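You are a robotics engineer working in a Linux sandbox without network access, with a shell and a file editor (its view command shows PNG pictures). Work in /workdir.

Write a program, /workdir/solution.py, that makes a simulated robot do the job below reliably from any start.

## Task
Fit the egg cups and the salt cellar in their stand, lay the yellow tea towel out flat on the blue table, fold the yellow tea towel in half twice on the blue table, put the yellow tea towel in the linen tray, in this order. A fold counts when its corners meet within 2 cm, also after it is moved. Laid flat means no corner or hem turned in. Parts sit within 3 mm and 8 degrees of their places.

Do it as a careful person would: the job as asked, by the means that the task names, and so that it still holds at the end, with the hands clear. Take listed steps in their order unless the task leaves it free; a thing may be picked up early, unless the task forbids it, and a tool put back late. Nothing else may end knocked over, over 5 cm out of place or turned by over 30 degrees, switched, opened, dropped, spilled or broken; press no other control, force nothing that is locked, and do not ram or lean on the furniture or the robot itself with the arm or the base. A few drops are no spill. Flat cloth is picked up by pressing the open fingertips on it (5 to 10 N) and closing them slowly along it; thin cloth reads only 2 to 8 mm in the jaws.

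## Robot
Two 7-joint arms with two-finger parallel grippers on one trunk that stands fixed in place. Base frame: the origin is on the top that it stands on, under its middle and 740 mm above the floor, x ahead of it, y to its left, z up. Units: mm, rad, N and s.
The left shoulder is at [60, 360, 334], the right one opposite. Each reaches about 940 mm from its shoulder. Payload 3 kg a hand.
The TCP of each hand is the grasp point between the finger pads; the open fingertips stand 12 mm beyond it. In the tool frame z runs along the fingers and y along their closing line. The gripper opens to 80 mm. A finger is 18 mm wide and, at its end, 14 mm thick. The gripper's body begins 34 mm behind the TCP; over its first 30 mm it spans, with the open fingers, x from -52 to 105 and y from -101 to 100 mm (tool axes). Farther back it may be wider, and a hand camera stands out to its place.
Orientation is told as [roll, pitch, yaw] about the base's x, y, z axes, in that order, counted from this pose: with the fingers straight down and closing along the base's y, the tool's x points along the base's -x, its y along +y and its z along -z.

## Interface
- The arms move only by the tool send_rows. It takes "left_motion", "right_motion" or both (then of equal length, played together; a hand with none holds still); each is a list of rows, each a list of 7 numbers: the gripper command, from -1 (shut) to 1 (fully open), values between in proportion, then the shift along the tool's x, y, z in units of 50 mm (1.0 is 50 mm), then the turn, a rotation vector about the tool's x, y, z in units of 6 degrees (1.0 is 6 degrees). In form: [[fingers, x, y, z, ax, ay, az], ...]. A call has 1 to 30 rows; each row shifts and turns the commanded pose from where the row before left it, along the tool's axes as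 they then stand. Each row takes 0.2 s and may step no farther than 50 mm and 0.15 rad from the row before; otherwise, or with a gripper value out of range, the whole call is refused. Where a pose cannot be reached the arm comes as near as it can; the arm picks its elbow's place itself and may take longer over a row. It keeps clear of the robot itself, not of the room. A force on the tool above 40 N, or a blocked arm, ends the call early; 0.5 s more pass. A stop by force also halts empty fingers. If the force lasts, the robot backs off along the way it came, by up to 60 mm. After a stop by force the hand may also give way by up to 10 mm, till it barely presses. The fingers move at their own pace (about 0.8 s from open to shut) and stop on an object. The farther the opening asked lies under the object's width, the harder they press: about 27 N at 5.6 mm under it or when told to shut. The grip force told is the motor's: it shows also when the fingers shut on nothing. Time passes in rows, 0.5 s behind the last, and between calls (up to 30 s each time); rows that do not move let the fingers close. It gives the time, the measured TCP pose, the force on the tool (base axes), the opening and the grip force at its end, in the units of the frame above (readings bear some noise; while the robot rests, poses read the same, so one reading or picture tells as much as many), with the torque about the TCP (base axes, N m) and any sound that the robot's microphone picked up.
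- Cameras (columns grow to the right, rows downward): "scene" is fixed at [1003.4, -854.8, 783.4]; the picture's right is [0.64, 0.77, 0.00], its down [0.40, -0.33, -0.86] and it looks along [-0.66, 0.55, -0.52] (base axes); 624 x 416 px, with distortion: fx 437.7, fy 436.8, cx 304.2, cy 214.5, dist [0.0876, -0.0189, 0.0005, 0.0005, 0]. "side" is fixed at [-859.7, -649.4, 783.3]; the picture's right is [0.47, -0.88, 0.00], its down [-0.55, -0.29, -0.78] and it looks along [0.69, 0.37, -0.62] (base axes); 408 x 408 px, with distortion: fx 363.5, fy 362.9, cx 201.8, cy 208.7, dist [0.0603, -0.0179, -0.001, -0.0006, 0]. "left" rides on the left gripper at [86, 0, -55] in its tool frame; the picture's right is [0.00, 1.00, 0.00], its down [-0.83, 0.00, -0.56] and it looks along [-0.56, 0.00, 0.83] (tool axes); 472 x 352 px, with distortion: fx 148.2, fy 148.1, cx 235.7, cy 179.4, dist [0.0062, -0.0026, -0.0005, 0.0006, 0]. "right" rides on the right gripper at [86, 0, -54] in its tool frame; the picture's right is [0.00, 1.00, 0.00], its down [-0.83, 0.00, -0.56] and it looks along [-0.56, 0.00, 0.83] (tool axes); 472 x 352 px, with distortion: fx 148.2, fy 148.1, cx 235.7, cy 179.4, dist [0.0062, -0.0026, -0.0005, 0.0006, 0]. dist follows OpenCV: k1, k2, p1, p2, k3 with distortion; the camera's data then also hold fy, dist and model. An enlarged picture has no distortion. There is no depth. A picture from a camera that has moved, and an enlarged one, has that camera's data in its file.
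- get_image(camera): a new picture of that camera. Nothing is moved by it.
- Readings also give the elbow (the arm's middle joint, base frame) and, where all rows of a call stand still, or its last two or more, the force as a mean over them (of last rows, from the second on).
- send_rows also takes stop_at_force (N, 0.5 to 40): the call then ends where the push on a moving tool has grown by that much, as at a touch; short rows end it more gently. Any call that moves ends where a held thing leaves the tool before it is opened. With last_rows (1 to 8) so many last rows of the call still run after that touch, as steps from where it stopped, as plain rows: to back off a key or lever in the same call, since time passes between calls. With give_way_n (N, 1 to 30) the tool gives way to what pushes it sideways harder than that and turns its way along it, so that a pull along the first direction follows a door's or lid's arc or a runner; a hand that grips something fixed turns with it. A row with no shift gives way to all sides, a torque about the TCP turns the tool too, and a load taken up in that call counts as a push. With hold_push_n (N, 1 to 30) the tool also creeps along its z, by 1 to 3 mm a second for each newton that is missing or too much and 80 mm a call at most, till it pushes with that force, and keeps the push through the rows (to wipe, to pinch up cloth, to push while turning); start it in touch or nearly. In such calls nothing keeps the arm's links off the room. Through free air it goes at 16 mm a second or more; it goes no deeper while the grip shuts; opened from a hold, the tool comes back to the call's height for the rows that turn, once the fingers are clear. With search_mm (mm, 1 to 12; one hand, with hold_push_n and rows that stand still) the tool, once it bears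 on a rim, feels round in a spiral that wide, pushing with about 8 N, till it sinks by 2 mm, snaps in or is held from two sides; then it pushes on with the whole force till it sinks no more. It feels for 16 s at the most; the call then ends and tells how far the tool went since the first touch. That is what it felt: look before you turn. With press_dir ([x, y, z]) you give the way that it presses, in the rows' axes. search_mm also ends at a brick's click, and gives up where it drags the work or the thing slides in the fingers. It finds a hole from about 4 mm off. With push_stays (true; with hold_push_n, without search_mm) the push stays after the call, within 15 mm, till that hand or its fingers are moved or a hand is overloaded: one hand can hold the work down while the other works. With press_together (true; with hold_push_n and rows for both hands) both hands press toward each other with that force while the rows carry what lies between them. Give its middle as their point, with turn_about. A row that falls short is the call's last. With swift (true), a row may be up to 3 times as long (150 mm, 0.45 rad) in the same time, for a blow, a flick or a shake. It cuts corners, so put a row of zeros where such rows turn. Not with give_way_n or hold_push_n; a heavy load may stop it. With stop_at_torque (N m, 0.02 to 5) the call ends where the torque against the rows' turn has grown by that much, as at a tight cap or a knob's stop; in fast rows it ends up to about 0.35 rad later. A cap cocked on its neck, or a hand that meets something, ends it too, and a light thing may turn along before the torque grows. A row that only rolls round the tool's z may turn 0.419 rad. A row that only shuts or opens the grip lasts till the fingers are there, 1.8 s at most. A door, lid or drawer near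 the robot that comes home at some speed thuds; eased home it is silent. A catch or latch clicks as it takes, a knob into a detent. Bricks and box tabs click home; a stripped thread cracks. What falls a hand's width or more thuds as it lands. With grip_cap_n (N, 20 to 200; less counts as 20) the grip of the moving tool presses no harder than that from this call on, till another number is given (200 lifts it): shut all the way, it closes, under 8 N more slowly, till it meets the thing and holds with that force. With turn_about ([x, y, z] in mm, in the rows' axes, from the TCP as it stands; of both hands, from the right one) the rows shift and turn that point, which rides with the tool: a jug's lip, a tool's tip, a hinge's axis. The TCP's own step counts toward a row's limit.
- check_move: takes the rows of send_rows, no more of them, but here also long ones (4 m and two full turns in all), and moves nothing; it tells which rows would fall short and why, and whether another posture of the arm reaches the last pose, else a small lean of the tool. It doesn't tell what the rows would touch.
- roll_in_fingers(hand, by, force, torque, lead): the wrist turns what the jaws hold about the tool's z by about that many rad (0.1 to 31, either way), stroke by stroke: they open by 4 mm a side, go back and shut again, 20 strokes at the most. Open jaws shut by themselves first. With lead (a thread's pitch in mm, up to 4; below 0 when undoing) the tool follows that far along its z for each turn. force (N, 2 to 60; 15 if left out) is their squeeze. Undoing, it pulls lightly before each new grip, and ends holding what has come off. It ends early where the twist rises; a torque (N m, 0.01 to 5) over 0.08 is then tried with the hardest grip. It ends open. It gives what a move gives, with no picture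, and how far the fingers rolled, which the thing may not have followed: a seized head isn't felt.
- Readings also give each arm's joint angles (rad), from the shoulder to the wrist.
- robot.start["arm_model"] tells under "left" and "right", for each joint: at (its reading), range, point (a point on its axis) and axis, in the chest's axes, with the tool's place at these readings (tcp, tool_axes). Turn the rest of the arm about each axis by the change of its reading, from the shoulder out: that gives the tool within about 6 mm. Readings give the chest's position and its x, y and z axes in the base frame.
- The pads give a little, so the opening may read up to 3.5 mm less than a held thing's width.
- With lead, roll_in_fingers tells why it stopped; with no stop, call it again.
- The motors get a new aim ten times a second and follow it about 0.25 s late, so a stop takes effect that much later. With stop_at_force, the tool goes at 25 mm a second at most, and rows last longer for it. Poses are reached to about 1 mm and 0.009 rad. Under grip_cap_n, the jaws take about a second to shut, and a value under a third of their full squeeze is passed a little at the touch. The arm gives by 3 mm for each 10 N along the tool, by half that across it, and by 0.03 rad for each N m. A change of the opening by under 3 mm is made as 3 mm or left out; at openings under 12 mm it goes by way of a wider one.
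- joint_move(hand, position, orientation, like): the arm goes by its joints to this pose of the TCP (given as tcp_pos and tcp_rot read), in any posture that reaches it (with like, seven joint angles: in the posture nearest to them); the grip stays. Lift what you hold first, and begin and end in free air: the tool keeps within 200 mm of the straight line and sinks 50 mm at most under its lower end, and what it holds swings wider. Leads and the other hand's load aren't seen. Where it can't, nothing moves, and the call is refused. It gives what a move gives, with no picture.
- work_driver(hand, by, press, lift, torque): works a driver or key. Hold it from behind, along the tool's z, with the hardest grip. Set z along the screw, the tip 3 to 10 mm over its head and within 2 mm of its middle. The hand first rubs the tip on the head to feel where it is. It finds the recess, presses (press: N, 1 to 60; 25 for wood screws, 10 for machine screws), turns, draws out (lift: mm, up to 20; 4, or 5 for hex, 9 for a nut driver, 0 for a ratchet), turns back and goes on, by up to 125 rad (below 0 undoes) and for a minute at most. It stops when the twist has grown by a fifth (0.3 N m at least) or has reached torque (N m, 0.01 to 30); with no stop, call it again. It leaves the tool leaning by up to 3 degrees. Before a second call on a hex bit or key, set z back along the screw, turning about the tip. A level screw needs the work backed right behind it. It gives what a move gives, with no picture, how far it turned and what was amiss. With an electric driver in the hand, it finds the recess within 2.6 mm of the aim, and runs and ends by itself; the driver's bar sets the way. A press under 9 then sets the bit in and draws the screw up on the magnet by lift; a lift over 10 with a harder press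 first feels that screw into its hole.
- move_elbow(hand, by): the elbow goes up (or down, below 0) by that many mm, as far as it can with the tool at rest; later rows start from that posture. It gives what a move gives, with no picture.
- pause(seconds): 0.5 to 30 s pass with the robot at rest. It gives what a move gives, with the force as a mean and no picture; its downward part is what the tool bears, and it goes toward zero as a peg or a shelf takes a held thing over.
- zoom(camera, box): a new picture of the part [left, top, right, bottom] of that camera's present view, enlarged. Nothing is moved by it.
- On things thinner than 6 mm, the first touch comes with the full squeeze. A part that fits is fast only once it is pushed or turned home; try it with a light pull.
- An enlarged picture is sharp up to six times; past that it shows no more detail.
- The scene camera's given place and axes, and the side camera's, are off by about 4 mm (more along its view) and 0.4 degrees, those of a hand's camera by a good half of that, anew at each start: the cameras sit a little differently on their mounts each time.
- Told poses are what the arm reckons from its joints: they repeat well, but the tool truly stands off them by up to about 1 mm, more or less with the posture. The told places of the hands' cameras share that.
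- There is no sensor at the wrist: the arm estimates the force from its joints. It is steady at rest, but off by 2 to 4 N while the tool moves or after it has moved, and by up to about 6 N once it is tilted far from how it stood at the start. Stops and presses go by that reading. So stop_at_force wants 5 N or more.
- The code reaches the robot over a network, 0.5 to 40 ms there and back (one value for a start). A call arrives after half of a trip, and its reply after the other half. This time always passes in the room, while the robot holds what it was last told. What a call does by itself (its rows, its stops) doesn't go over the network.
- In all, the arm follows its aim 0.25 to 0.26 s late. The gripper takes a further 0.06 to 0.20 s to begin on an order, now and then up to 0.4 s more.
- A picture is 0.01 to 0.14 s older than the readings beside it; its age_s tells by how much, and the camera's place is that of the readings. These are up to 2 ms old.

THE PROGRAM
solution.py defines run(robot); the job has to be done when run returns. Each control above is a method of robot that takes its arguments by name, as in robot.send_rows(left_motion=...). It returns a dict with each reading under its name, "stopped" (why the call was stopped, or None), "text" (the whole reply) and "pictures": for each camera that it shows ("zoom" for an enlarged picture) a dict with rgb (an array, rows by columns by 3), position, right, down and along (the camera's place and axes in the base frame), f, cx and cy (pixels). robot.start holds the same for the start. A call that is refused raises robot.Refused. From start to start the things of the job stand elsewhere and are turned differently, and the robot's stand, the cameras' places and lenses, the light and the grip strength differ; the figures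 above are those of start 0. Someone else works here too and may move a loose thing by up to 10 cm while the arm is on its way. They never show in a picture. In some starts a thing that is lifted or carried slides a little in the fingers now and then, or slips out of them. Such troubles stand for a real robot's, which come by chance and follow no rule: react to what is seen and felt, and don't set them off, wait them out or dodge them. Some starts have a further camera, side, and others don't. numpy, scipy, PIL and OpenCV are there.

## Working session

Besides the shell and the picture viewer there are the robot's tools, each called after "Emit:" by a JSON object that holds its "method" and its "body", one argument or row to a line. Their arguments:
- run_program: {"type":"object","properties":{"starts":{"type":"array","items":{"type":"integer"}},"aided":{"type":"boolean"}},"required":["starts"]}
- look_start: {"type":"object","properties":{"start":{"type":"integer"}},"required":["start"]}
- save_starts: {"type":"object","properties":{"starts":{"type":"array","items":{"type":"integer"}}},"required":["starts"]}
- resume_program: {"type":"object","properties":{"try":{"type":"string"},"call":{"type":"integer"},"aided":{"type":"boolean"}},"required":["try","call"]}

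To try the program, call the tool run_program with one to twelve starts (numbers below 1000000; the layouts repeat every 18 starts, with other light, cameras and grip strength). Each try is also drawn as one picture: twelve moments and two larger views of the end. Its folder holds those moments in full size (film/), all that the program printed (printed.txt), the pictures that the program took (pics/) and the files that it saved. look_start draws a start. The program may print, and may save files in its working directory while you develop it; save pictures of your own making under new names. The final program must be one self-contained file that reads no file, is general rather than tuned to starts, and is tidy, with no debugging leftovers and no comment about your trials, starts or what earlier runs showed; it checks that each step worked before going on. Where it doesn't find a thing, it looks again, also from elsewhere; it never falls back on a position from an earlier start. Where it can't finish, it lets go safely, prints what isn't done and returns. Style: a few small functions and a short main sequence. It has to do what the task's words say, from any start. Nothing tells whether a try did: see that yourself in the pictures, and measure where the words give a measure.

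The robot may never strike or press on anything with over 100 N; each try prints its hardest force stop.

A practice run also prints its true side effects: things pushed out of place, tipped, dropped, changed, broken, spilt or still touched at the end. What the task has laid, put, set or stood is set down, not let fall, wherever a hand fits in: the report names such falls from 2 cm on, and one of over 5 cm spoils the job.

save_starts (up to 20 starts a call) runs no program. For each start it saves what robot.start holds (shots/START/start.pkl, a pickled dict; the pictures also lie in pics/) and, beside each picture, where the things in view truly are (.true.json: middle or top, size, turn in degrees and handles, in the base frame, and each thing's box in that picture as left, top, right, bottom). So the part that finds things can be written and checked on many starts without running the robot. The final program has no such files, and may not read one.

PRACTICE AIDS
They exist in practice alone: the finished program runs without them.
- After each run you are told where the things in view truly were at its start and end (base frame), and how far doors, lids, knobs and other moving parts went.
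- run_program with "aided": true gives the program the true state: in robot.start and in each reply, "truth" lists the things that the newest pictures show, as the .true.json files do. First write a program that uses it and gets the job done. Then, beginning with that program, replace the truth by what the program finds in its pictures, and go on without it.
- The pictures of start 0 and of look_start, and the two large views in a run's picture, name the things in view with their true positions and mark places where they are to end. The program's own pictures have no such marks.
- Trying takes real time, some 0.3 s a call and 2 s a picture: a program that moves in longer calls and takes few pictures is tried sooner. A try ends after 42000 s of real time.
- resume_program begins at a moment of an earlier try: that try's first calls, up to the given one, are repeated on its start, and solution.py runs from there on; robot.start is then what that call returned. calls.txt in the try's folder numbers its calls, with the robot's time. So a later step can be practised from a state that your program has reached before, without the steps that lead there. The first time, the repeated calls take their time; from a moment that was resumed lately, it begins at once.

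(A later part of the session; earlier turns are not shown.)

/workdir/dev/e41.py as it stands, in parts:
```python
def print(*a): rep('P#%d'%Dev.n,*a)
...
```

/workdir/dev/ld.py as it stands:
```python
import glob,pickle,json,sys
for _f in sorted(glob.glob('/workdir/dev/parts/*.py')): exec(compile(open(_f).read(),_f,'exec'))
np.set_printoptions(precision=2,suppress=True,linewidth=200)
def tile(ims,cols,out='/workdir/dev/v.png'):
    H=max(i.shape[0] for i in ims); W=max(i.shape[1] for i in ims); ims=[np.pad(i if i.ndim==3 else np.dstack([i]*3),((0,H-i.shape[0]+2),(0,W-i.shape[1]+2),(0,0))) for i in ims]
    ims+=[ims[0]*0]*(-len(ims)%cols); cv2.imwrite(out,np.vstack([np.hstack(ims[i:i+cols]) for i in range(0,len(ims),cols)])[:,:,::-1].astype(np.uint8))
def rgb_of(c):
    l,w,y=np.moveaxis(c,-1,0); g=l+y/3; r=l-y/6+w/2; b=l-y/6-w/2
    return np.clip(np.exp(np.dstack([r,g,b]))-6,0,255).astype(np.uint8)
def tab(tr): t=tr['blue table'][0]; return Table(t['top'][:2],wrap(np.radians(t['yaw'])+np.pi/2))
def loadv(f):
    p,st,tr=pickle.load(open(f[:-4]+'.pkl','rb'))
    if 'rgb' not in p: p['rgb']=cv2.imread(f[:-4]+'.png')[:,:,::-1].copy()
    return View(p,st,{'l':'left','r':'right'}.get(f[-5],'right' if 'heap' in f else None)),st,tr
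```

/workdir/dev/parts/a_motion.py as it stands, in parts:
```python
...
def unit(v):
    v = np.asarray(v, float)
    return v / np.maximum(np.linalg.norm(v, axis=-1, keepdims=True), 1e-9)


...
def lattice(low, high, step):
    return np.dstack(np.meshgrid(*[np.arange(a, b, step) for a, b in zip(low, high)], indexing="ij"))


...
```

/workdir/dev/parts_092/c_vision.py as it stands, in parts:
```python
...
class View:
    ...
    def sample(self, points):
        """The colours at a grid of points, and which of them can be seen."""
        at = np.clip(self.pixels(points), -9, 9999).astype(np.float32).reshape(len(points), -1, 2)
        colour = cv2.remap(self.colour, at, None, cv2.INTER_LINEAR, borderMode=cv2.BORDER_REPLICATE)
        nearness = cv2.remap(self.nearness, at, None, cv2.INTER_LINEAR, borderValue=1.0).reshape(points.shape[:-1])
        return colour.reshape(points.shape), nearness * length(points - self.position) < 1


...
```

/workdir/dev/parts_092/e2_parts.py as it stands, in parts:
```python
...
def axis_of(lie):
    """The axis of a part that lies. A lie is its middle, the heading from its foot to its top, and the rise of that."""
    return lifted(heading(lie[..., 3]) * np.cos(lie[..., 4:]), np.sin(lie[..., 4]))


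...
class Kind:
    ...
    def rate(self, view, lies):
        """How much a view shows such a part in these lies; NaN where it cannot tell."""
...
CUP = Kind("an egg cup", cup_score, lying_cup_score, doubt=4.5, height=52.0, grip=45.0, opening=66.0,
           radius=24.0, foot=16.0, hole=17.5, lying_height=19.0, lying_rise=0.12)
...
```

```bash
cd /workdir/dev; cat t79.py; python3 - <<'EOF'
from ld import *
ims=[]
for R,n in (('093_start240','s49_pick_up_fallen_r'),('093_start250','s65_pick_up_fallen_r')):
    import glob
    f=glob.glob('/workdir/runs/%s/%s*.png'%(R,n[:4]))[0]
    v,st,tr=loadv(f); t=[t for t in tr['banded egg cup'] if t['tilt']>40][0]; print(t)
    lie=np.r_[t['centre'],np.radians(t['yaw']+90),0.12]
    lies=np.array([lie,lie+[0,0,0,np.pi,0]]); lie=lies[np.argmax(CUP.rate(v,lies))]
    axis=axis_of(lie); side=unit(np.cross(axis,lie[:3]-v.position)); print('theta',np.degrees(np.arccos(axis@unit(lie[:3]-v.position))))
    g=lattice((-35,-35),(35,35),0.125); P=lie[:3]+g[...,:1]*axis+g[...,1:]*side
    im=rgb_of(v.sample(P)[0]).copy(); im[::40,::4]=(255,0,0); im[::4,::40]=(255,0,0); ims.append(im)
tile(ims,2); print('ok')
EOF
```

```text
from ld import *
import time,re
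for s in range(18):
    tr={}
    for f in glob.glob('/workdir/shots/%d/pics/*.true.json'%s):
        j=json.load(open(f)); j=j if isinstance(j,list) else j.get('things',j)
        for t in j: tr.setdefault(t['name'],[t])
    T=tab(tr); t=tr['egg cup stand'][0]; stand=np.array(t['centre'][:2]),np.radians(t['yaw']); out=[]
    for mv in((0,0),(0,95)):
        centre=stand[0]+np.array(mv)@T.axes; shifts=lattice((-110,-110),(111,111),2.0).reshape(-1,2)
        nearness = NEAREST_HOLE - length(holes_of((centre,stand[1]), CUP) + shifts[:, None] - SHOULDER["right"][:2]).min(1)
        faults = np.c_[length(shifts), nearness, length(shifts) - 42, T.of(centre + shifts) - STAND_LIMIT]
        out.append(shifts[np.argmin(np.maximum(0, faults) @ [1, 3, 5, 10, 10])]@T.axes.T)
    print(s,T.of(stand[0]).round(),*np.round(out),end=' | ')
print()
fs=sorted(glob.glob('/workdir/runs/0[678]*_start*/s*_pick_up_fallen_*.png'))
class St(Setting):
    def __init__(s,st): s.stand=st
for a,b in list(zip(fs[::2],fs[1::2])):
    V=[loadv(a),loadv(b)]; tr=V[1][2]; h={'l':'left','r':'right'}[b[-5]]; xy=np.array(V[1][1][h+'_tcp_pos'][:2])
    d,kind,t=min([(length(t['centre'][:2]-xy),k,t) for k,nm in((CUP,'banded egg cup'),(SALT,'blue salt cellar')) for t in tr.get(nm,[])],key=lambda x:x[0])
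    e=tr['egg cup stand'][0]; t0=time.time(); views=[v[0] for v in V]
    G=St((np.array(e['centre'][:2]),np.radians(e['yaw']))).lying(kind,views,lattice(xy-39,xy+40,3.))
    F=[kind.fit_lying(views,g.lie) for g in G[:2]]
    print(a.split('/')[3][-3:],kind.name[-3:],'tilt',t.get('tilt'),['%.2f e%d r%.1f'%(p,length(l[:3]-t['centre']),l[4]) for l,p in F],end=' | ')
{'name': 'banded egg cup', 'centre': [536.0, -544.0, 19.0], 'size': [46.0, 43.0, 52.0], 'yaw': 122.0, 'tilt': 83, 'foot_top_z': [-14.0, 53.0]}
theta 88.02961000722595
{'name': 'banded egg cup', 'centre': [334.0, -444.0, 19.0], 'size': [46.0, 43.0, 52.0], 'yaw': 116.0, 'tilt': 83, 'foot_top_z': [-12.0, 51.0]}
theta 87.68632793918735
ok
```

View /workdir/dev/v.png

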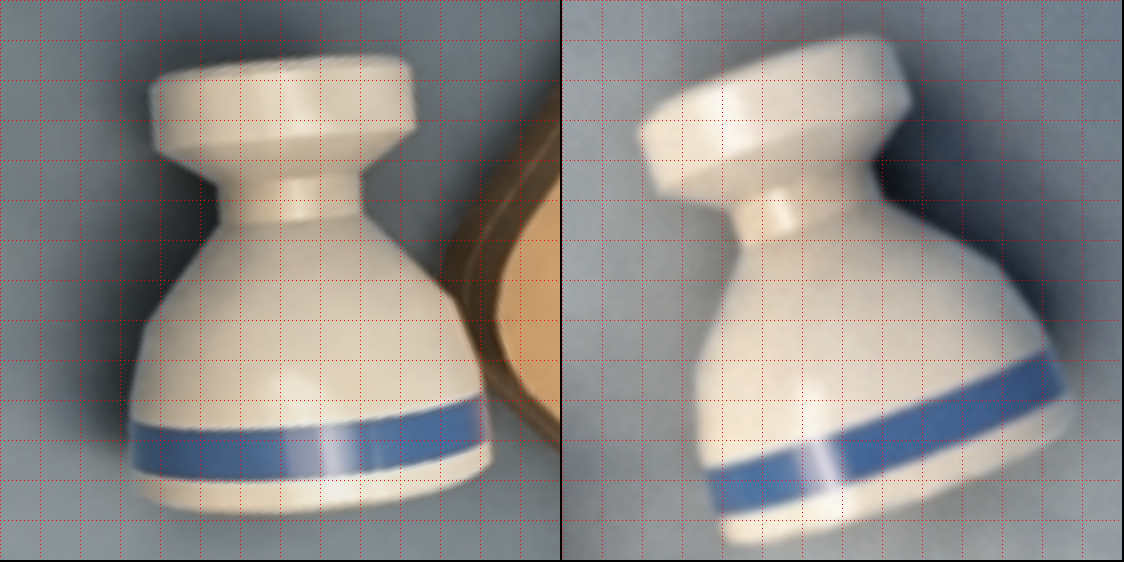

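```bash
cd /workdir/dev; wc -l parts/*.py; cat parts/a_motion.py parts/b_arm.py
```

```text
   241 parts/a_motion.py
    99 parts/b_arm.py
   130 parts/c_vision.py
   128 parts/d_table.py
   170 parts/e1_reach.py
   261 parts/e2_parts.py
   297 parts/e3_fit.py
    66 parts/f1_tray.py
   686 parts/f2_towel.py
    73 parts/g_main.py
  2151 total
import contextlib
import dataclasses
import itertools

import cv2
import numpy as np
from scipy import ndimage, optimize
from scipy.spatial.transform import Rotation

HANDS = ("left", "right")
OTHER = {"left": "right", "right": "left"}
SHOULDER = {"left": np.array([60.0, 360.0, 334.0]), "right": np.array([60.0, -360.0, 334.0])}
SIDE = {"left": 1.0, "right": -1.0}
DOWN = np.diag([-1.0, 1.0, -1.0])
UP = np.array([0.0, 0.0, 1.0])
QUARTERS = np.array([(-1, 1), (1, 1), (1, -1), (-1, -1)], float)
RANDOM = np.random.default_rng(0)


class Trouble(Exception):
    """A step did not work."""


# ---------------------------------------------------------------- geometry

def unit(v):
    v = np.asarray(v, float)
    return v / np.maximum(np.linalg.norm(v, axis=-1, keepdims=True), 1e-9)


def length(v):
    return np.linalg.norm(v, axis=-1)


def heading(angle):
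    return np.stack([np.cos(angle), np.sin(angle)], -1)


def angle_of(v):
    return np.arctan2(v[..., 1], v[..., 0])


def across(v):
    """The vector turned a quarter turn to the left."""
    return np.stack([-v[..., 1], v[..., 0]], -1)


def lifted(xy, z=0.0):
    xy = np.asarray(xy, float)
    return np.concatenate([xy, np.broadcast_to(np.asarray(z, float)[..., None], xy[..., :1].shape)], -1)


def turned(v, angle):
    return np.asarray(v, float) @ np.array([heading(angle), across(heading(angle))])


def lattice(low, high, step):
    return np.dstack(np.meshgrid(*[np.arange(a, b, step) for a, b in zip(low, high)], indexing="ij"))


def wrap(angle, near=0.0, period=2 * np.pi):
    return (angle - near + period / 2) % period + near - period / 2


def pose(xy, z, yaw, lean=(0.0, 0.0)):
    """A hand's pose: the TCP, the heading of its camera, and the way its fingers lean (rad)."""
    return np.array([xy[0], xy[1], z, yaw, lean[0], lean[1]], float)


def shifted(p, dx=0.0, dy=0.0, dz=0.0):
    return p + np.array([dx, dy, dz, 0.0, 0.0, 0.0])


def axes_of(p):
    """The tool's axes, as columns, of one pose or of several."""
    _, _, _, yaw, lean_x, lean_y = np.reshape(p, (-1, 6)).T
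    turn = Rotation.from_rotvec(np.c_[lean_y, -lean_x, 0 * yaw]) * Rotation.from_rotvec(yaw[:, None] * UP)
    return (turn.as_matrix() @ DOWN).reshape(*np.shape(p)[:-1], 3, 3)


def bearing(hand, xy):
    """The direction of a point as seen from an arm's foot."""
    return wrap(angle_of(np.asarray(xy)[..., :2] - SHOULDER[hand][:2]), -0.7)


def wrist_yaw(hand, xy, yaw):
    """The yaw, give or take whole turns, that lies within the wrist's range at that point."""
    return wrap(yaw, bearing(hand, xy) - 0.785 * SIDE[hand])


# ---------------------------------------------------------------- the robot

class Rig:
    """The robot, with the poses and openings that its hands were last told."""

    def __init__(self, robot):
        self.robot = robot
        self.state = robot.start
        self.aim = {h: self.measured(h, bearing(h, self.state[h + "_tcp_pos"]) - 0.785 * SIDE[h]) for h in HANDS}
        self.opening = {h: min(self.width(h), 80.0) if self.width(h) > 15 else 0.0 for h in HANDS}
        self.camera_error = {h: np.zeros(2) for h in HANDS}
        self.last_posture = {}

    def call(self, name, **arguments):
        try:
            reply = getattr(self.robot, name)(**arguments)
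        except self.robot.Refused as refusal:
            raise Trouble(f"{name} was refused: {refusal}") from refusal
        if "left_tcp_pos" in reply:
            self.state = reply
        return reply

    def measured(self, hand, near=None):
        axes = Rotation.from_euler("xyz", self.state[hand + "_tcp_rot"]).as_matrix() @ DOWN
        lean = unit(axes[:2, 2]) * np.arctan2(length(axes[:2, 2]), -axes[2, 2])
        twist = axes_of(pose((0, 0), 0, 0, lean)).T @ axes
        yaw = wrap(np.arctan2(twist[0, 1], twist[0, 0]), self.aim[hand][3] if near is None else near)
        return np.array([*self.state[hand + "_tcp_pos"], yaw, *lean])

    def width(self, hand):
        return self.state[hand + "_width"]

    def force(self, hand):
        return np.array(self.state[hand + "_wrist_force"])

    def holds(self, hand, force=1.0):
        return self.opening[hand] == 0 and self.width(hand) > 1.2 and self.state[hand + "_grip_force"] > force

    def track(self, paths, step, turn=0.14):
        """The poses, one for each row, by which the hands go through their paths in step with each other."""
        track = {h: [self.aim[h]] for h in paths}
        for goals in zip(*paths.values()):
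            legs = {h: g - track[h][-1] for h, g in zip(paths, goals)}
            count = max(max(length(d[:3]) / step, length(d[3:]) / turn) for d in legs.values())
            shares = np.linspace(0, 1, max(1, int(np.ceil(count - 1e-6))) + 1)[1:, None]
            for h, d in legs.items():
                track[h] += list(track[h][-1] + shares * d)
        return {h: np.array(poses[1:]) for h, poses in track.items()}

    def rows(self, track):
        rows = {}
        for h, poses in track.items():
            poses = np.vstack([self.aim[h], poses])
            axes = axes_of(poses)
            back = axes[:-1].transpose(0, 2, 1)
            shifts = (back @ np.diff(poses[:, :3], axis=0)[..., None])[..., 0] / 50
            turns = Rotation.from_matrix(back @ axes[1:]).as_rotvec() / np.radians(6)
            rows[h + "_motion"] = np.c_[np.full(len(shifts), self.opening[h] / 40 - 1), shifts, turns].tolist()
        return rows

    def misses(self, track):
        """How far the hands are from each row of a track."""
        return np.max([length(poses[:, :3] - self.state[h + "_tcp_pos"]) for h, poses in track.items()], axis=0)

    def move(self, paths, step=48.0, **options):
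        """Takes each hand through its list of poses. Tells why it stopped early, else None."""
        track = self.track(paths, step)
        for first in range(0, len(self.misses(track)), 30):
            part = {h: poses[first:first + 30] for h, poses in track.items()}
            reply = self.call("send_rows", **self.rows(part), **options)
            allowed = 2.5 if any("short" in key or "reach" in key for key in reply) else 9.0
            why = reply["stopped"] or ("a row fell short" if self.misses(part)[-1] > allowed else None)
            for h, poses in part.items():
                self.aim[h] = self.measured(h, (self.aim[h][3] + poses[-1, 3]) / 2) if why else poses[-1]
            if why:
                return why
        return None

    def go(self, paths, step=48.0):
        """Like move, but sees to it that the hands arrive."""
        track = self.track(paths, step)
        for _ in range(5):
            why = self.move(track, step)
            rising = all(poses[-1, 2] > self.aim[h][2] + 5 for h, poses in track.items())
            if why and "short" not in why and "left the tool" not in why and not ("force" in why and rising):
                raise Trouble(why)
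            misses = self.misses(track)
            if misses[-1] < 4:
                return
            self.aim.update({h: self.measured(h) for h in track})
            track = {h: poses[min(misses.argmin() + 1, len(poses) - 1):] for h, poses in track.items()}
        raise Trouble("a hand cannot get to its place")

    def shift(self, hands, dx=0.0, dy=0.0, dz=0.0, step=48.0):
        self.go({h: [shifted(self.aim[h], dx, dy, dz)] for h in hands}, step)

    def rise(self, hands, dz, step=14.0):
        """Lifts hands off what they pressed on; that may take more than one try."""
        goals = {h: [shifted(self.aim[h], dz=dz)] for h in hands}
        if self.move(goals, step) and self.move(goals, step):
            self.go(goals, step)

    def given(self, hand):
        return self.measured(hand)[2] - self.aim[hand][2]

    def come_down(self, poses):
        """Brings hands to poses in free air, and reckons their heights from where they then truly stand."""
        self.go({h: [p] for h, p in poses.items()}, step=20.0)
        self.aim.update({h: shifted(self.aim[h], dz=self.given(h)) for h in poses})

    def press(self, depths):
        """Lowers hands in small steps, till the arms give by that much; each millimetre is about 2 N."""
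        wanted = {h: depth * (1 - length(self.aim[h][4:]) / 2) + np.clip(self.given(h), -1.0, 0.8) for h, depth in depths.items()}
        most = {h: self.force(h)[2] + 1 + 2 * depth for h, depth in depths.items()}
        for _ in range(12):
            steps = {h: np.clip(wanted[h] - self.given(h), 0, 1.5 - length(self.aim[h][4:])) * (self.force(h)[2] < most[h]) for h in depths}
            if max(steps.values()) < 0.4:
                break
            if why := self.move({h: [shifted(self.aim[h], dz=-d)] for h, d in steps.items()}, 0.4):
                return why
        return None

    def raise_elbows(self, hands=HANDS):
        """Brings back up the elbows that have swung out to a side."""
        for h in hands:
            elbow = (self.state[h + "_elbow"] - SHOULDER[h])[:2]
            if abs(across(heading(bearing(h, self.aim[h]))) @ elbow) > 35:
                self.call("move_elbow", hand=h, by=200)

    def jaws(self, openings, drift=None):
        """Takes the fingers through lists of openings; the hands drift by so much for each millimetre of these."""
        rows = {h: [] for h in openings}
        for h, widths in openings.items():
            for width in widths:
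                shift = drift[h] * (width - self.opening[h]) if drift else np.zeros(3)
                rows[h].append([float(width) / 40 - 1, *(shift @ axes_of(self.aim[h]) / 50).tolist(), 0, 0, 0])
                self.opening[h], self.aim[h] = float(width), shifted(self.aim[h], *shift)
        why = self.call("send_rows", **{h + "_motion": r for h, r in rows.items()})["stopped"]
        if why:
            self.aim.update({h: self.measured(h) for h in rows})
            self.opening.update({h: min(self.width(h), 80.0) for h in rows if self.state[h + "_grip_force"] < 2})
        return why

    def can(self, paths):
        try:
            return "short" not in self.call("check_move", **self.rows(self.track(paths, 400.0, 1.2)))["text"]
        except Trouble:
            return False

    def grip(self, hands, opening):
        return self.jaws({h: [opening] for h in hands})


# ---------------------------------------------------------------- the arms' postures

JOINT_LOW = np.array([-2.862, -1.728, -2.862, 0.105, -2.862, -0.576, -3.648])
JOINT_HIGH = np.array([2.862, 1.728, 2.862, 3.037, 2.862, 3.124, 2.077])
UPPER_ARM, FOREARM, KINK, WRIST, HAND = 316.0, 384.0, 82.5, 88.0, 207.0

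# Balls that cover the gripper's body, its cameras and its open fingers: tool x, y, z and radius.
HAND_BALLS = np.array([(0, y, -62, 33) for y in (-70, -35, 0, 35, 70)]
                      + [(-34, 0, -52, 24), (88, 0, -56, 26), (50, 0, -80, 20), (0, 0, -115, 46)]
                      + [(0, y, -120, 28) for y in (-62, 62)]
                      + [(0, y, z, 12) for y in (-38, 38) for z in (-22, 0)], float)
# Balls that cover the mast, its bracket and the arms' feet: base x, y, z and radius.
MAST_BALLS = np.array([(10 - 0.21 * z, 0, z, 24) for z in range(130, 1100, 40)]
                      + [(x, 0, 92, 35) for x in (-88, -45, 0, 42)] + [(0, 0, 22, 48)], float)
FOOT_BALLS = np.array([(0, 0, z, 62) for z in (90, 140, 190, 240)]
                      + [(0, 0, 25, 74), (-60, 0, 70, 72), (-90, 50, 0, 55), (-90, -50, 0, 55)], float)


def dot(a, b):
    return (a * b).sum(-1, keepdims=True)


def postures(hand, poses, last_joint):
    """The joint angles that reach the poses with those angles of the last joint: four ways each, NaN for none."""
    mirror = np.array([1.0, -SIDE[hand], 1.0])
    axes = axes_of(poses)
    q7 = np.asarray(last_joint, float)[:, None, None, None]
    along = (axes[..., 2] * mirror)[..., None, None, None, :]
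    out = (-axes[..., 0] * mirror)[..., None, None, None, :] * np.cos(q7) \
        - SIDE[hand] * (axes[..., 1] * mirror)[..., None, None, None, :] * np.sin(q7)
    span = ((poses[..., :3] - SHOULDER[hand]) * mirror)[..., None, None, None, :] - HAND * along - WRIST * out
    upper, lower = np.hypot(UPPER_ARM, KINK), np.hypot(FOREARM, KINK)
    with np.errstate(invalid="ignore"):
        q4 = np.arctan(KINK / UPPER_ARM) + np.arctan(KINK / FOREARM) \
            + np.arccos((dot(span, span) - upper ** 2 - lower ** 2) / (2 * upper * lower))
        ahead = FOREARM + UPPER_ARM * np.cos(q4) + KINK * np.sin(q4)
        q6 = np.arctan2(dot(span, out), dot(span, along)) + np.array([1.0, -1.0])[:, None, None] \
            * np.arccos(ahead / np.hypot(dot(span, out), dot(span, along)))
    fore = along * np.cos(q6) + out * np.sin(q6)
    under = (span - ahead * fore) / (KINK * np.cos(q4) - KINK - UPPER_ARM * np.sin(q4))
    arm = fore * np.cos(q4) - under * np.sin(q4)
    hinge = np.cross(fore, under)
    knuckle = np.cross(out, along)
    q5 = np.arctan2(dot(np.cross(hinge, knuckle), fore), dot(hinge, knuckle))
    flip = np.array([1.0, -1.0])[:, None]
    q2 = flip * np.arccos(np.clip(arm[..., 2:], -1, 1))
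    q1 = np.arctan2(flip * arm[..., 1:2], flip * arm[..., :1])
    pivot = np.concatenate([-np.sin(q1), np.cos(q1), 0 * q1], -1)
    q3 = np.arctan2(dot(np.cross(pivot, hinge), arm), dot(pivot, hinge))
    joints = np.concatenate(np.broadcast_arrays(q1, q2, q3, q4, q5, wrap(q6, 1.3), q7), -1)
    return joints.reshape(*np.shape(poses)[:-1], -1, 7)


def links(hand, joints):
    """An arm in its postures: the TCP, the tool's axes, and balls that cover it from the shoulder to the wrist."""
    q = np.moveaxis(np.asarray(joints, float), -1, 0)[..., None]
    c, s, mirror = np.cos(q), np.sin(q), np.array([1.0, -SIDE[hand], 1.0])
    radial = np.concatenate([c[0], s[0], 0 * c[0]], -1)
    pivot = np.cross(UP, radial)
    arm = UP * c[1] + radial * s[1]
    hinge = pivot * c[2] + np.cross(arm, pivot) * s[2]
    front = np.cross(hinge, arm)
    fore, under = arm * c[3] + front * s[3], front * c[3] - arm * s[3]
    knuckle = hinge * c[4] + np.cross(fore, hinge) * s[4]
    below = np.cross(knuckle, fore)
    along, out = fore * c[5] + below * s[5], fore * s[5] - below * c[5]
    axes = np.stack([knuckle * s[6] - out * c[6], -SIDE[hand] * (knuckle * c[6] + out * s[6]), along], -1)
    elbow = UPPER_ARM * arm + KINK * front
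    wrist = elbow - KINK * under + FOREARM * fore
    flange = wrist + WRIST * out
    centres, radii = zip(
        (70 * pivot, 60), (-70 * pivot, 60), (90 * arm, 58), (160 * arm, 58), (235 * arm + 15 * front, 60),
        (elbow + 52 * hinge, 58), (elbow - 52 * hinge, 58), (wrist - 300 * fore + 15 * under, 60),
        (wrist - 230 * fore, 56), (wrist - 160 * fore + 60 * knuckle, 40), (wrist - 95 * fore + 85 * knuckle, 36),
        (wrist + 75 * knuckle, 54), (wrist, 52), (flange - 35 * along, 48), (flange + 30 * along, 48))
    return ((flange + HAND * along) * mirror + SHOULDER[hand], axes * mirror[:, None],
            lifted(np.stack(centres, -2) * mirror + SHOULDER[hand], radii))


def hand_balls(tcp, axes):
    return lifted(tcp[..., None, :] + HAND_BALLS[:, :3] @ np.swapaxes(axes, -1, -2), HAND_BALLS[:, 3])


def arm_balls(hand, joints):
    tcp, axes, balls = links(hand, joints)
    return np.concatenate([balls, hand_balls(tcp, axes)], -2)


def gap(balls, others):
    """The least distance between two sets of balls."""
    a, b = balls[..., :3], others[..., :3]
    squared = dot(a, a) + np.swapaxes(dot(b, b), -1, -2) - 2 * a @ np.swapaxes(b, -1, -2)
    return (np.sqrt(np.maximum(squared, 0)) - balls[..., 3:] - np.swapaxes(others[..., 3:], -1, -2)).min((-1, -2))


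def foot_balls(hand):
    return FOOT_BALLS + [*SHOULDER[hand][:2], 0.0, 0.0]
```

```bash
cd /workdir/dev; cat parts/c_vision.py parts/d_table.py parts/e1_reach.py
```

```text
# ---------------------------------------------------------------- pictures

CAMERA_PLACE = np.array([86.0, 0.0, -55.0])
CAMERA_AXES = np.array([[0.0, 1.0, 0.0], [-0.83, 0.0, -0.56], [-0.56, 0.0, 0.83]])


class View:
    """A picture, as brightness, warmth (red over blue) and yellowness (green over the two), all logarithmic."""

    def __init__(self, picture, state, hand=None):
        self.position = np.array(picture["position"], float)
        self.axes = np.array([picture[key] for key in ("right", "down", "along")], float)
        self.matrix = np.array([picture["f"], picture.get("fy", picture["f"]), picture["cx"], picture["cy"]])
        self.dist = np.array(picture.get("dist", np.zeros(5)), float)
        red, green, blue = np.moveaxis(np.log(picture["rgb"] + np.float32(6)), -1, 0)
        self.colour = np.dstack([(red + green + blue) / 3, red - blue, 2 * green - red - blue]).astype(np.float32)
        self.size = np.array(red.shape[::-1])
        self.nearness = self.hiding(state, hand)

    def pixels(self, points):
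        local = (np.asarray(points, float) - self.position) @ self.axes.T
        flat = local[..., :2] / np.maximum(local[..., 2:], 1e-3)
        r2 = np.minimum(dot(flat, flat), 6.0)
        return flat * (1 + self.dist[0] * r2 + self.dist[1] * r2 ** 2) * self.matrix[:2] + self.matrix[2:]

    def hiding(self, state, hand):
        """For each pixel, one over the distance of the arm or the mast that it shows."""
        balls = [arm_balls(h, state[h + "_joint angles"])[:-len(HAND_BALLS) - 2 if h == hand else None] for h in HANDS]
        balls = np.vstack(balls + [MAST_BALLS] + [foot_balls(h) for h in HANDS])
        grid = np.dstack(np.meshgrid(*[np.arange(0, n, 4.0) + 1.5 for n in self.size]))
        rays = unit(lifted((grid - self.matrix[2:]) / self.matrix[:2], 1.0) @ self.axes)
        way = balls[:, :3] - self.position
        hits = rays @ way.T > np.sqrt(np.maximum(length(way) ** 2 - balls[:, 3] ** 2, 1.0))
        nearness = (hits / np.maximum(length(way) - balls[:, 3] / 2, 1.0)).max(-1)
        if hand:
            x, y, z = np.moveaxis(rays @ Rotation.from_euler("xyz", state[hand + "_tcp_rot"]).as_matrix() @ DOWN, -1, 0)
            nearness[(-x > 1.05 * z) & (abs(y) < -0.8 * x) | (-x > 2.0 * z)] = 1.0
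        return cv2.resize(nearness.astype(np.float32), tuple(self.size), interpolation=cv2.INTER_LINEAR)

    def sample(self, points):
        """The colours at a grid of points, and which of them can be seen."""
        at = np.clip(self.pixels(points), -9, 9999).astype(np.float32).reshape(len(points), -1, 2)
        colour = cv2.remap(self.colour, at, None, cv2.INTER_LINEAR, borderMode=cv2.BORDER_REPLICATE)
        nearness = cv2.remap(self.nearness, at, None, cv2.INTER_LINEAR, borderValue=1.0).reshape(points.shape[:-1])
        return colour.reshape(points.shape), nearness * length(points - self.position) < 1


def zoomed(rig, camera, pixels, size):
    """A picture that is enlarged to those pixels of a camera's view."""
    pixels = np.clip(pixels, 0, size)
    half = np.clip(size * max(np.ptp(pixels, axis=0) / size) / 2 + size / 100, size / 12, size / 2)
    middle = np.clip((pixels.min(0) + pixels.max(0)) / 2, half, size - half)
    picture = rig.call("zoom", camera=camera, box=np.r_[middle - half, middle + half].round().tolist())["pictures"]["zoom"]
    return View(picture, rig.state, camera if camera in HANDS else None)


def look(rig, hand, points=None):
    """A picture by a hand's camera: whole, or enlarged to the given points."""
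    if points is None:
        return View(rig.call("get_image", camera=hand)["pictures"][hand], rig.state, hand)
    lens, tool = rig.robot.start["pictures"][hand], rig.measured(hand)
    local = ((points - tool[:3]) @ axes_of(tool) - CAMERA_PLACE) @ CAMERA_AXES.T
    pixels = local[:, :2] / np.maximum(local[:, 2:], 1.0) * lens["f"] + [lens["cx"], lens["cy"]]
    return zoomed(rig, hand, pixels, np.array(lens["rgb"].shape[1::-1]))


def fixed_views(rig, points):
    """Pictures by the cameras that are fixed in the room, enlarged to the given points."""
    views = []
    for camera in set(rig.robot.start["pictures"]) - set(HANDS):
        lens = View(rig.robot.start["pictures"][camera], rig.state)
        views.append(zoomed(rig, camera, lens.pixels(points), lens.size))
    return views


def inside(points, centre, angle, half):
    """How far points lie inside a rectangle."""
    return (half - abs(turned(points - centre, -angle))).min(-1)


class Box:
    """A rectangular thing: its half sides, the heights of its rim, and whether it is warmer than what is round it."""

    def __init__(self, half, heights, warm):
        self.half, self.heights, self.sign = np.array(half), heights, 1.0 if warm else -1.0
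        self.step = self.half.min() / 16
        self.normals = np.repeat([(1.0, 0.0), (0.0, 1.0), (-1.0, 0.0), (0.0, -1.0)], 30, axis=0)
        self.outline = (self.normals + across(self.normals) * np.tile(np.linspace(-0.85, 0.85, 30), 4)[:, None]) * self.half

    def edges(self, views, centre, angle, width):
        """How plainly its edges show at that place, and what share of them is in view."""
        points, normals = centre + turned(self.outline, angle), turned(self.normals, angle)
        probes = points[:, None] + normals[:, None] * width * np.array([-1.5, -1, -0.5, 0.5, 1, 1.5])[:, None]
        total, counts = 0.0, 0
        for view in views:
            facing = dot(view.position[:2] - points, normals) > 0
            colour, seen = view.sample(lifted(probes, np.where(facing, *self.heights)))
            total += (seen.all(1) * np.tanh(self.sign * (colour[:, :3, 1] - colour[:, 3:, 1]).mean(1) / 0.6)).sum()
            counts += seen.all(1)
        return total / max(counts.sum(), 40), (counts > 0).mean()

    def fit(self, views, centre, angle):
        """Its middle and its turn, from a near guess, and how plainly it shows there."""
        size = self.half.mean()
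        place = np.r_[centre, angle * size]
        for width in self.step * np.array([1.2, 0.35]):
            place = optimize.minimize(
                lambda v: -self.edges(views, v[:2], v[2] / size, width)[0], place, method="Nelder-Mead",
                options={"initial_simplex": place + np.eye(4, 3) * width, "xatol": width / 20, "fatol": 1e-3}).x
        plain, share = self.edges(views, place[:2], place[2] / size, self.step)
        return place[:2], place[2] / size, plain * min(1.0, share / 0.5)

    def find(self, views, allowed):
        """Like fit, without a guess. allowed tells at which points, and with which turn, its middle may be."""
        grid = lattice((-800, -1100), (1300, 1100), self.step)
        samples = [view.sample(lifted(grid, self.heights[1])) for view in views]
        warmth = sum(seen * np.clip((colour[..., 1] - 0.15) / 0.2, -1, 1) for colour, seen in samples)
        warmth = (self.sign * warmth / np.sqrt(np.maximum(sum(seen for _, seen in samples), 1))).astype(np.float32)
        reach = (int(length(self.half) / self.step) + 5) * self.step
        patch = lattice((-reach, -reach), (reach + 1, reach + 1), self.step)
        found = []
        for angle in np.radians(np.arange(-90, 90 if np.ptp(self.half) else 0, 4.0)):
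            depth = inside(patch, 0.0, angle, self.half) / self.step
            kernel = np.select([depth > 3, depth > -3], [0.25, np.clip(2 * depth, -1, 1)]).astype(np.float32)
            score = np.where(allowed(grid, angle), cv2.filter2D(warmth, -1, kernel, borderType=cv2.BORDER_CONSTANT), -np.inf)
            found.append((score.max(), *grid.reshape(-1, 2)[score.argmax()], angle))
        _, x, y, angle = max(found)
        return self.fit(views, (x, y), angle)


# ---------------------------------------------------------------- the table

TABLE_HALF = np.array([375.0, 625.0])
TRAY_HALF = np.array([162.5, 117.5])
TABLE = Box(TABLE_HALF, (-25.0, 0.0), False)
TRAY = Box(TRAY_HALF, (12.0, 30.0), True)
STAND = Box((66.0, 66.0), (0.0, 16.0), True)


def tip_drop(p):
    """How far the fingertips stand under the TCP."""
    return 12 * np.cos(length(p[..., 4:])) + 9 * np.sin(abs(dot(p[..., 4:], heading(p[..., 3]))[..., 0]))


def strain(hand, poses):
    """By how much poses leave the arm too folded, too stretched, or with its elbow far behind the shoulder."""
    along = axes_of(poses)[..., 2]
    flange = poses[..., :3] - HAND * along - SHOULDER[hand]
    wrist = flange - WRIST * unit(flange - dot(flange, along) * along)
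    span = length(wrist)
    bend = np.arccos(np.clip((span ** 2 + 327 ** 2 - 393 ** 2) / (654 * span), -1, 1))
    elbow = 327 * np.cos(np.arctan2(wrist[..., 2], length(wrist[..., :2])) + bend)
    return np.maximum(0, np.maximum(236 - span, span - 675)) + np.maximum(0, -110 - elbow)


class Table:
    """The blue table, with a frame of its own: x toward its front edge, y along it to the left."""

    def __init__(self, centre, angle):
        self.centre, self.angle = np.asarray(centre, float), angle
        self.obstacles = MAST_BALLS
        self.tray = self.stand = None
        self.eased = np.zeros(2)
        self.shunned = {h: [] for h in HANDS}

    @property
    def axes(self):
        return np.array([heading(self.angle), across(heading(self.angle))])

    def set_front(self, left, right):
        """Moves the frame a little, so that the front edge goes through two of its points."""
        middle, way = self.at((left + right) / 2), (left - right) @ self.axes
        self.angle = angle_of(-across(way))
        self.centre = middle - np.array([TABLE_HALF[0], (left[1] + right[1]) / 2]) @ self.axes

    def at(self, xy):
        return self.centre + np.asarray(xy, float) @ self.axes

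    def of(self, point):
        return (np.asarray(point, float)[..., :2] - self.centre) @ self.axes.T

    def pose(self, hand, xy, z, yaw, free=False, lean=(0.0, 0.0)):
        """A pose with no more lean, beside the given one, than the arm needs: along its heading or, if free, along the arm."""
        xy = self.at(xy)
        yaw = wrist_yaw(hand, xy, yaw + self.angle)
        leans = np.arange(-0.62 - min(z, 200) / 500, 0.36 + min(z, 400) / 450, 0.02).round(2)
        leans = np.r_[0.0, leans]
        poses = np.tile(pose(xy, z, yaw), (len(leans), 1))
        poses[:, 4:] = leans[:, None] * heading(bearing(hand, xy) if free else yaw) + np.asarray(lean) @ self.axes
        crowding = np.maximum(0, 8 - gap(hand_balls(poses[:, :3], axes_of(poses)), self.obstacles))
        return poses[np.argmin(strain(hand, poses) + 3 * crowding + 10 * abs(leans))]

    def pair(self, centre, span, z, turn=0.0):
        """Poses of the hands face to face: side by side, or after a quarter turn with the left one nearer."""
        way = heading(np.pi / 2 + turn) * span / 2
        poses = {h: self.pose(h, centre + SIDE[h] * way, z, turn - SIDE[h] * np.pi / 2, z > 100 or centre[0] > 300) for h in HANDS}
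        return {h: p if span > 260 or p[4:].any() else np.r_[p[:4], 0.08 * heading(p[3])] for h, p in poses.items()}


def find_table(rig):
    """The table, on which both arms stand, and the tray on it."""
    views = [View(picture, rig.state, name if name in HANDS else None) for name, picture in rig.robot.start["pictures"].items()]
    centre, angle, _ = TABLE.find(views, lambda grid, angle: np.minimum(
        *[inside(SHOULDER[h][:2], grid, angle, TABLE_HALF) for h in HANDS]) > 20)
    table = Table(centre, angle)
    centre, angle, _ = TRAY.find(views, lambda grid, _: inside(table.of(grid), 0, 0, TABLE_HALF) > 100)
    table.tray = table.of(centre), wrap(angle - table.angle, 0, np.pi)
    return table


def follow(rig, pairs, step=48.0):
    rig.go({h: [pair[h] for pair in pairs] for h in pairs[0]}, step)


def lift(rig, table, hands, z, step=48.0):
    """Takes hands straight up, if they are lower than that."""
    low = [h for h in hands if rig.aim[h][2] < z - 1]
    poses = {h: table.pose(h, table.of(rig.aim[h]), z, rig.aim[h][3] - table.angle) for h in low}
    if low:
        rig.go({h: [np.r_[p[:3], rig.aim[h][3], p[4:]]] for h, p in poses.items()}, step)


def swing(rig, hand, goal, radius, z):
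    """Takes a hand to a pose on an arc round its own foot."""
    start = rig.aim[hand]
    first, last = bearing(hand, start), bearing(hand, goal)
    shares = np.linspace(0, 1, int(abs(last - first) / 0.45) + 2)[1:-1]
    lean = np.clip((z - 450) / 550, 0, 0.55)
    arc = [pose(SHOULDER[hand][:2] + heading(b) * radius, z, start[3] + (goal[3] - start[3]) * k, heading(b) * lean)
           for k, b in zip(shares, first + (last - first) * shares)]
    rig.go({hand: arc + [goal]})
    rig.raise_elbows([hand])


def top_view(views, points):
    """The colours at a grid of points, each from the views that look down on it most steeply, less the table's."""
    total, weights = 0.0, 1e-12
    for view in views:
        colour, seen = view.sample(points)
        if seen.sum() > 50:
            bare = seen & (colour[..., 1] < np.percentile(colour[seen, 1], 15) + 0.1)
            weight = seen * unit(view.position - points)[..., 2] ** 12
            total, weights = total + weight[..., None] * (colour - np.median(colour[bare], axis=0)), weights + weight
    return (total / np.atleast_3d(weights) + np.zeros(points.shape)).astype(np.float32), weights > 1e-9


def disc(radius):
    return cv2.getStructuringElement(cv2.MORPH_ELLIPSE, (2 * radius + 1, 2 * radius + 1))


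def main_part(mask, weights):
    """The connected part of a mask that has the most weight, with its holes filled."""
    labels, count = ndimage.label(mask)
    if not count:
        return mask > 0
    return ndimage.binary_fill_holes(labels == 1 + np.argmax(ndimage.sum(weights, labels, range(1, count + 1))))


# ---------------------------------------------------------------- finding ways for an arm

YAWS = np.radians(np.arange(0, 360, 15.0))
RESTS = {"left": ((130.0, 380.0), 400.0, -np.pi / 2), "right": ((-30.0, -850.0), 460.0, -2.0)}


def joints_of(rig, hand):
    return np.array(rig.state[hand + "_joint angles"])


def awkwardness(joints):
    """A cost for postures that are twisted or near the ends of the joints' ranges."""
    room = np.minimum(joints - JOINT_LOW, JOINT_HIGH - joints)
    return 4 * abs(joints[..., 2]) + 2 * abs(joints[..., 4]) + 300 * (np.maximum(0, 0.3 - room) ** 2).sum(-1)


class Space:
    """The room that one arm has, with the other one in a given posture and with things on the table."""

    def __init__(self, table, hand, other_joints, things=()):
        self.table, self.hand = table, hand
        self.feet = np.vstack([foot_balls(h) for h in HANDS] + [(*SHOULDER[h][:2], 60.0, 98.0) for h in HANDS])
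        other = arm_balls(OTHER[hand], other_joints) + [0, 0, 0, 26]
        self.fixed = np.vstack([table.obstacles, other, *things])

    def clearance(self, joints, floor=0.0):
        """How near the arm comes, in these postures, to anything; the walls behind the table included."""
        balls = arm_balls(self.hand, joints)
        walls = ((TABLE_HALF + [80, 35] - self.table.of(balls) * [-1, 1]).min(-1) - balls[..., 3])[..., 2:].min(-1)
        top = (balls[..., :-4, 2] - balls[..., :-4, 3]).min(-1) - floor
        return np.min([gap(balls[..., 2:, :], self.fixed), gap(balls[..., 9:, :], self.feet), walls, top,
                       gap(balls[..., 11:, :], balls[..., :4, :])], axis=0)

    def best_postures(self, ways, margin=24.0):
        """For each list of poses: the best posture for the first, from which the others can follow, and its cost."""
        last_joint = np.linspace(JOINT_LOW[6] + 0.1, JOINT_HIGH[6] - 0.1, max(56, 1500 // len(ways)))
        joints = postures(self.hand, ways, last_joint).swapaxes(1, 2)
        able = ((joints > JOINT_LOW + 0.05) & (joints < JOINT_HIGH - 0.05)).all((2, 3)) & (abs(joints[..., 2]) < 1.2).all(2)
        costs = np.full(able.shape, np.inf)
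        crowding = 58 * np.maximum(0, 1 - self.clearance(joints[able]) / margin) ** 2
        failures = np.exp(-3 * length(joints[able][:, :1] - np.reshape(self.table.shunned[self.hand], (-1, 7))) ** 2).sum(-1)
        costs[able] = (awkwardness(joints[able]) + crowding).max(-1) + 60 * failures
        return joints[np.arange(len(ways)), costs.argmin(-1), 0], costs.min(-1)

    def over(self, xy, z, yaw):
        """A posture with the hand pointing down over a point of the table's frame, and its cost."""
        joints, costs = self.best_postures(np.array([[pose(self.table.at(xy), z, y)] for y in YAWS]))
        best = np.argmin(costs + 8 * abs(wrap(YAWS - yaw - self.table.angle)))
        return joints[best], costs[best]

    def way(self, start, goal, attempt=0):
        """Postures that lead from one to another with the hand high, pointing down and clear of everything; or None."""
        ends = np.array([start, goal])
        (places, tools, _), rooms = links(self.hand, ends), self.clearance(ends, 45.0)
        tilt = max(-0.5, tools[:, 2, 2].max() + 0.06)

        def free(first, second, count=14):
            joints = np.linspace(first, second, count)
            tcp, axes, _ = links(self.hand, joints)
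            wanted = np.minimum(22, (rooms - 4 + length(tcp[..., None, :] - places) / 8).min(-1))
            high = tcp[..., 2] > np.minimum(155, (places[:, 2] - 6 + length(tcp[..., None, :] - places) / 12).min(-1))
            return ((self.clearance(joints, 45.0) > wanted) & (axes[..., 2, 2] < tilt) & high).all(0)

        if not attempt and free(start, goal, 30):
            return [goal]
        way = grow_way(start, goal, free)
        return way and shortened(way, free)


def grow_way(start, goal, free):
    """A list of postures from one to another, by legs that are free: two trees of them grow till they meet."""
    trees = [[start]], [[goal]]
    for spread in np.linspace(0.4, 2.0, 14):
        for tree in trees:
            aims = start + (goal - start) * RANDOM.uniform(-0.1, 1.1, (240, 1))
            aims += RANDOM.normal(size=aims.shape) * [1, 1, 0.6, 1, 0.6, 1, 1] * RANDOM.uniform(0.2, spread, (240, 1))
            tips = np.array([way[-1] for way in tree])
            roots = length(aims[:, None] - tips).argmin(1)
            steps = unit(aims - tips[roots]) * RANDOM.uniform(0.2, 1.0, (240, 1))
            vias = np.clip(tips[roots] + steps, JOINT_LOW + 0.1, JOINT_HIGH - 0.1)
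            tree += [tree[k] + [via] for k, via, able in zip(roots, vias, free(tips[roots], vias, 8)) if able]
        first, second = [np.array([way[-1] for way in tree]) for tree in trees]
        mates = length(first[:, None] - second).argmin(1)
        close = np.argsort(length(first - second[mates]))[:120]
        ways = [trees[0][k] + trees[1][mates[k]][::-1] for k in close[free(first[close], second[mates[close]], 20)]]
        if ways:
            return min(ways, key=lambda way: length(np.diff(way, axis=0)).sum())
    return None


def shortened(way, free):
    """A way without its start, and without the postures that can be left out; one between its ends stays."""
    way, kept = np.array(way), [0]
    while kept[-1] < len(way) - 1:
        later = np.arange(kept[-1] + 1, len(way) - (kept == [0] and len(way) > 2))
        kept.append(later[free(way[kept[-1]], way[later], 30)].max(initial=later[0]))
    return list(way[kept[1:]])


def present_space(rig, table, hand):
    return Space(table, hand, joints_of(rig, OTHER[hand]))


def step_to(rig, hand, joints, splits=2):
    """Takes an arm to a posture by its joints, in several legs if need be. Tells whether it got there."""
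    tcp, axes, _ = links(hand, joints)
    angles = Rotation.from_matrix(axes @ DOWN).as_euler("xyz")
    try:
        reply = rig.call("joint_move", hand=hand, position=tcp.tolist(), orientation=angles.tolist(), like=joints.tolist())
    except Trouble:
        halfway = (joints_of(rig, hand) + joints) / 2
        return splits > 0 and step_to(rig, hand, halfway, splits - 1) and step_to(rig, hand, joints, splits - 1)
    rig.aim[hand], rig.last_posture[hand] = rig.measured(hand, bearing(hand, tcp) - 0.785 * SIDE[hand]), joints
    return length(rig.aim[hand][:3] - tcp) < 10


def withdraw(rig, hand, poses):
    """Takes a hand back up through poses or, if its arm is blocked, by the joints to the posture that it came from."""
    try:
        rig.go({hand: poses}, step=24.0)
    except Trouble:
        if not step_to(rig, hand, rig.last_posture[hand]):
            raise


def travel(rig, table, hand, goal):
    """Takes an arm to a posture. Tells whether there was a way."""
    for attempt in range(3):
        way = present_space(rig, table, hand).way(joints_of(rig, hand), goal, attempt)
        if way and all(step_to(rig, hand, joints) for joints in way):
            return True
    return False


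def hover(rig, table, hand, xy, z, yaw):
    """Takes a hand, pointing down, over a point of the table's frame. Tells whether there was room for it."""
    joints, cost = present_space(rig, table, hand).over(xy, z, yaw)
    return cost < 20 and travel(rig, table, hand, joints)


def straighten(rig, table, hands=HANDS):
    """Brings arms whose elbows have wandered back into their best postures."""
    rig.raise_elbows(hands)
    for h in hands:
        if abs(joints_of(rig, h)[2]) > 0.3:
            joints, costs = present_space(rig, table, h).best_postures(rig.aim[h][None, None])
            if costs[0] < 60 and (not rig.holds(h) or length(joints[0] - joints_of(rig, h)) < 1.6):
                travel(rig, table, h, joints[0])


def rest_posture(table, hand):
    return Space(table, hand, np.zeros(7)).over(*RESTS[hand])[0]


def rest(rig, table, hand):
    """Takes an arm out of the other's way."""
    goal = rest_posture(table, hand)
    if rig.aim[hand][2] < 90:
        rig.move({hand: [shifted(rig.aim[hand], dz=110 - rig.aim[hand][2])]}, step=24.0)
    for _ in range(3):
        if length(joints_of(rig, hand) - goal) < 0.2 or travel(rig, table, hand, goal):
            return
        rig.move({hand: [shifted(rig.aim[hand], *(-40 * axes_of(rig.aim[hand])[:, 2]))]})
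    raise Trouble(f"the {hand} arm finds no way to its rest")


def pitched(xy, z, yaw, pitch):
    return pose(xy, z, yaw, pitch * heading(yaw))
```

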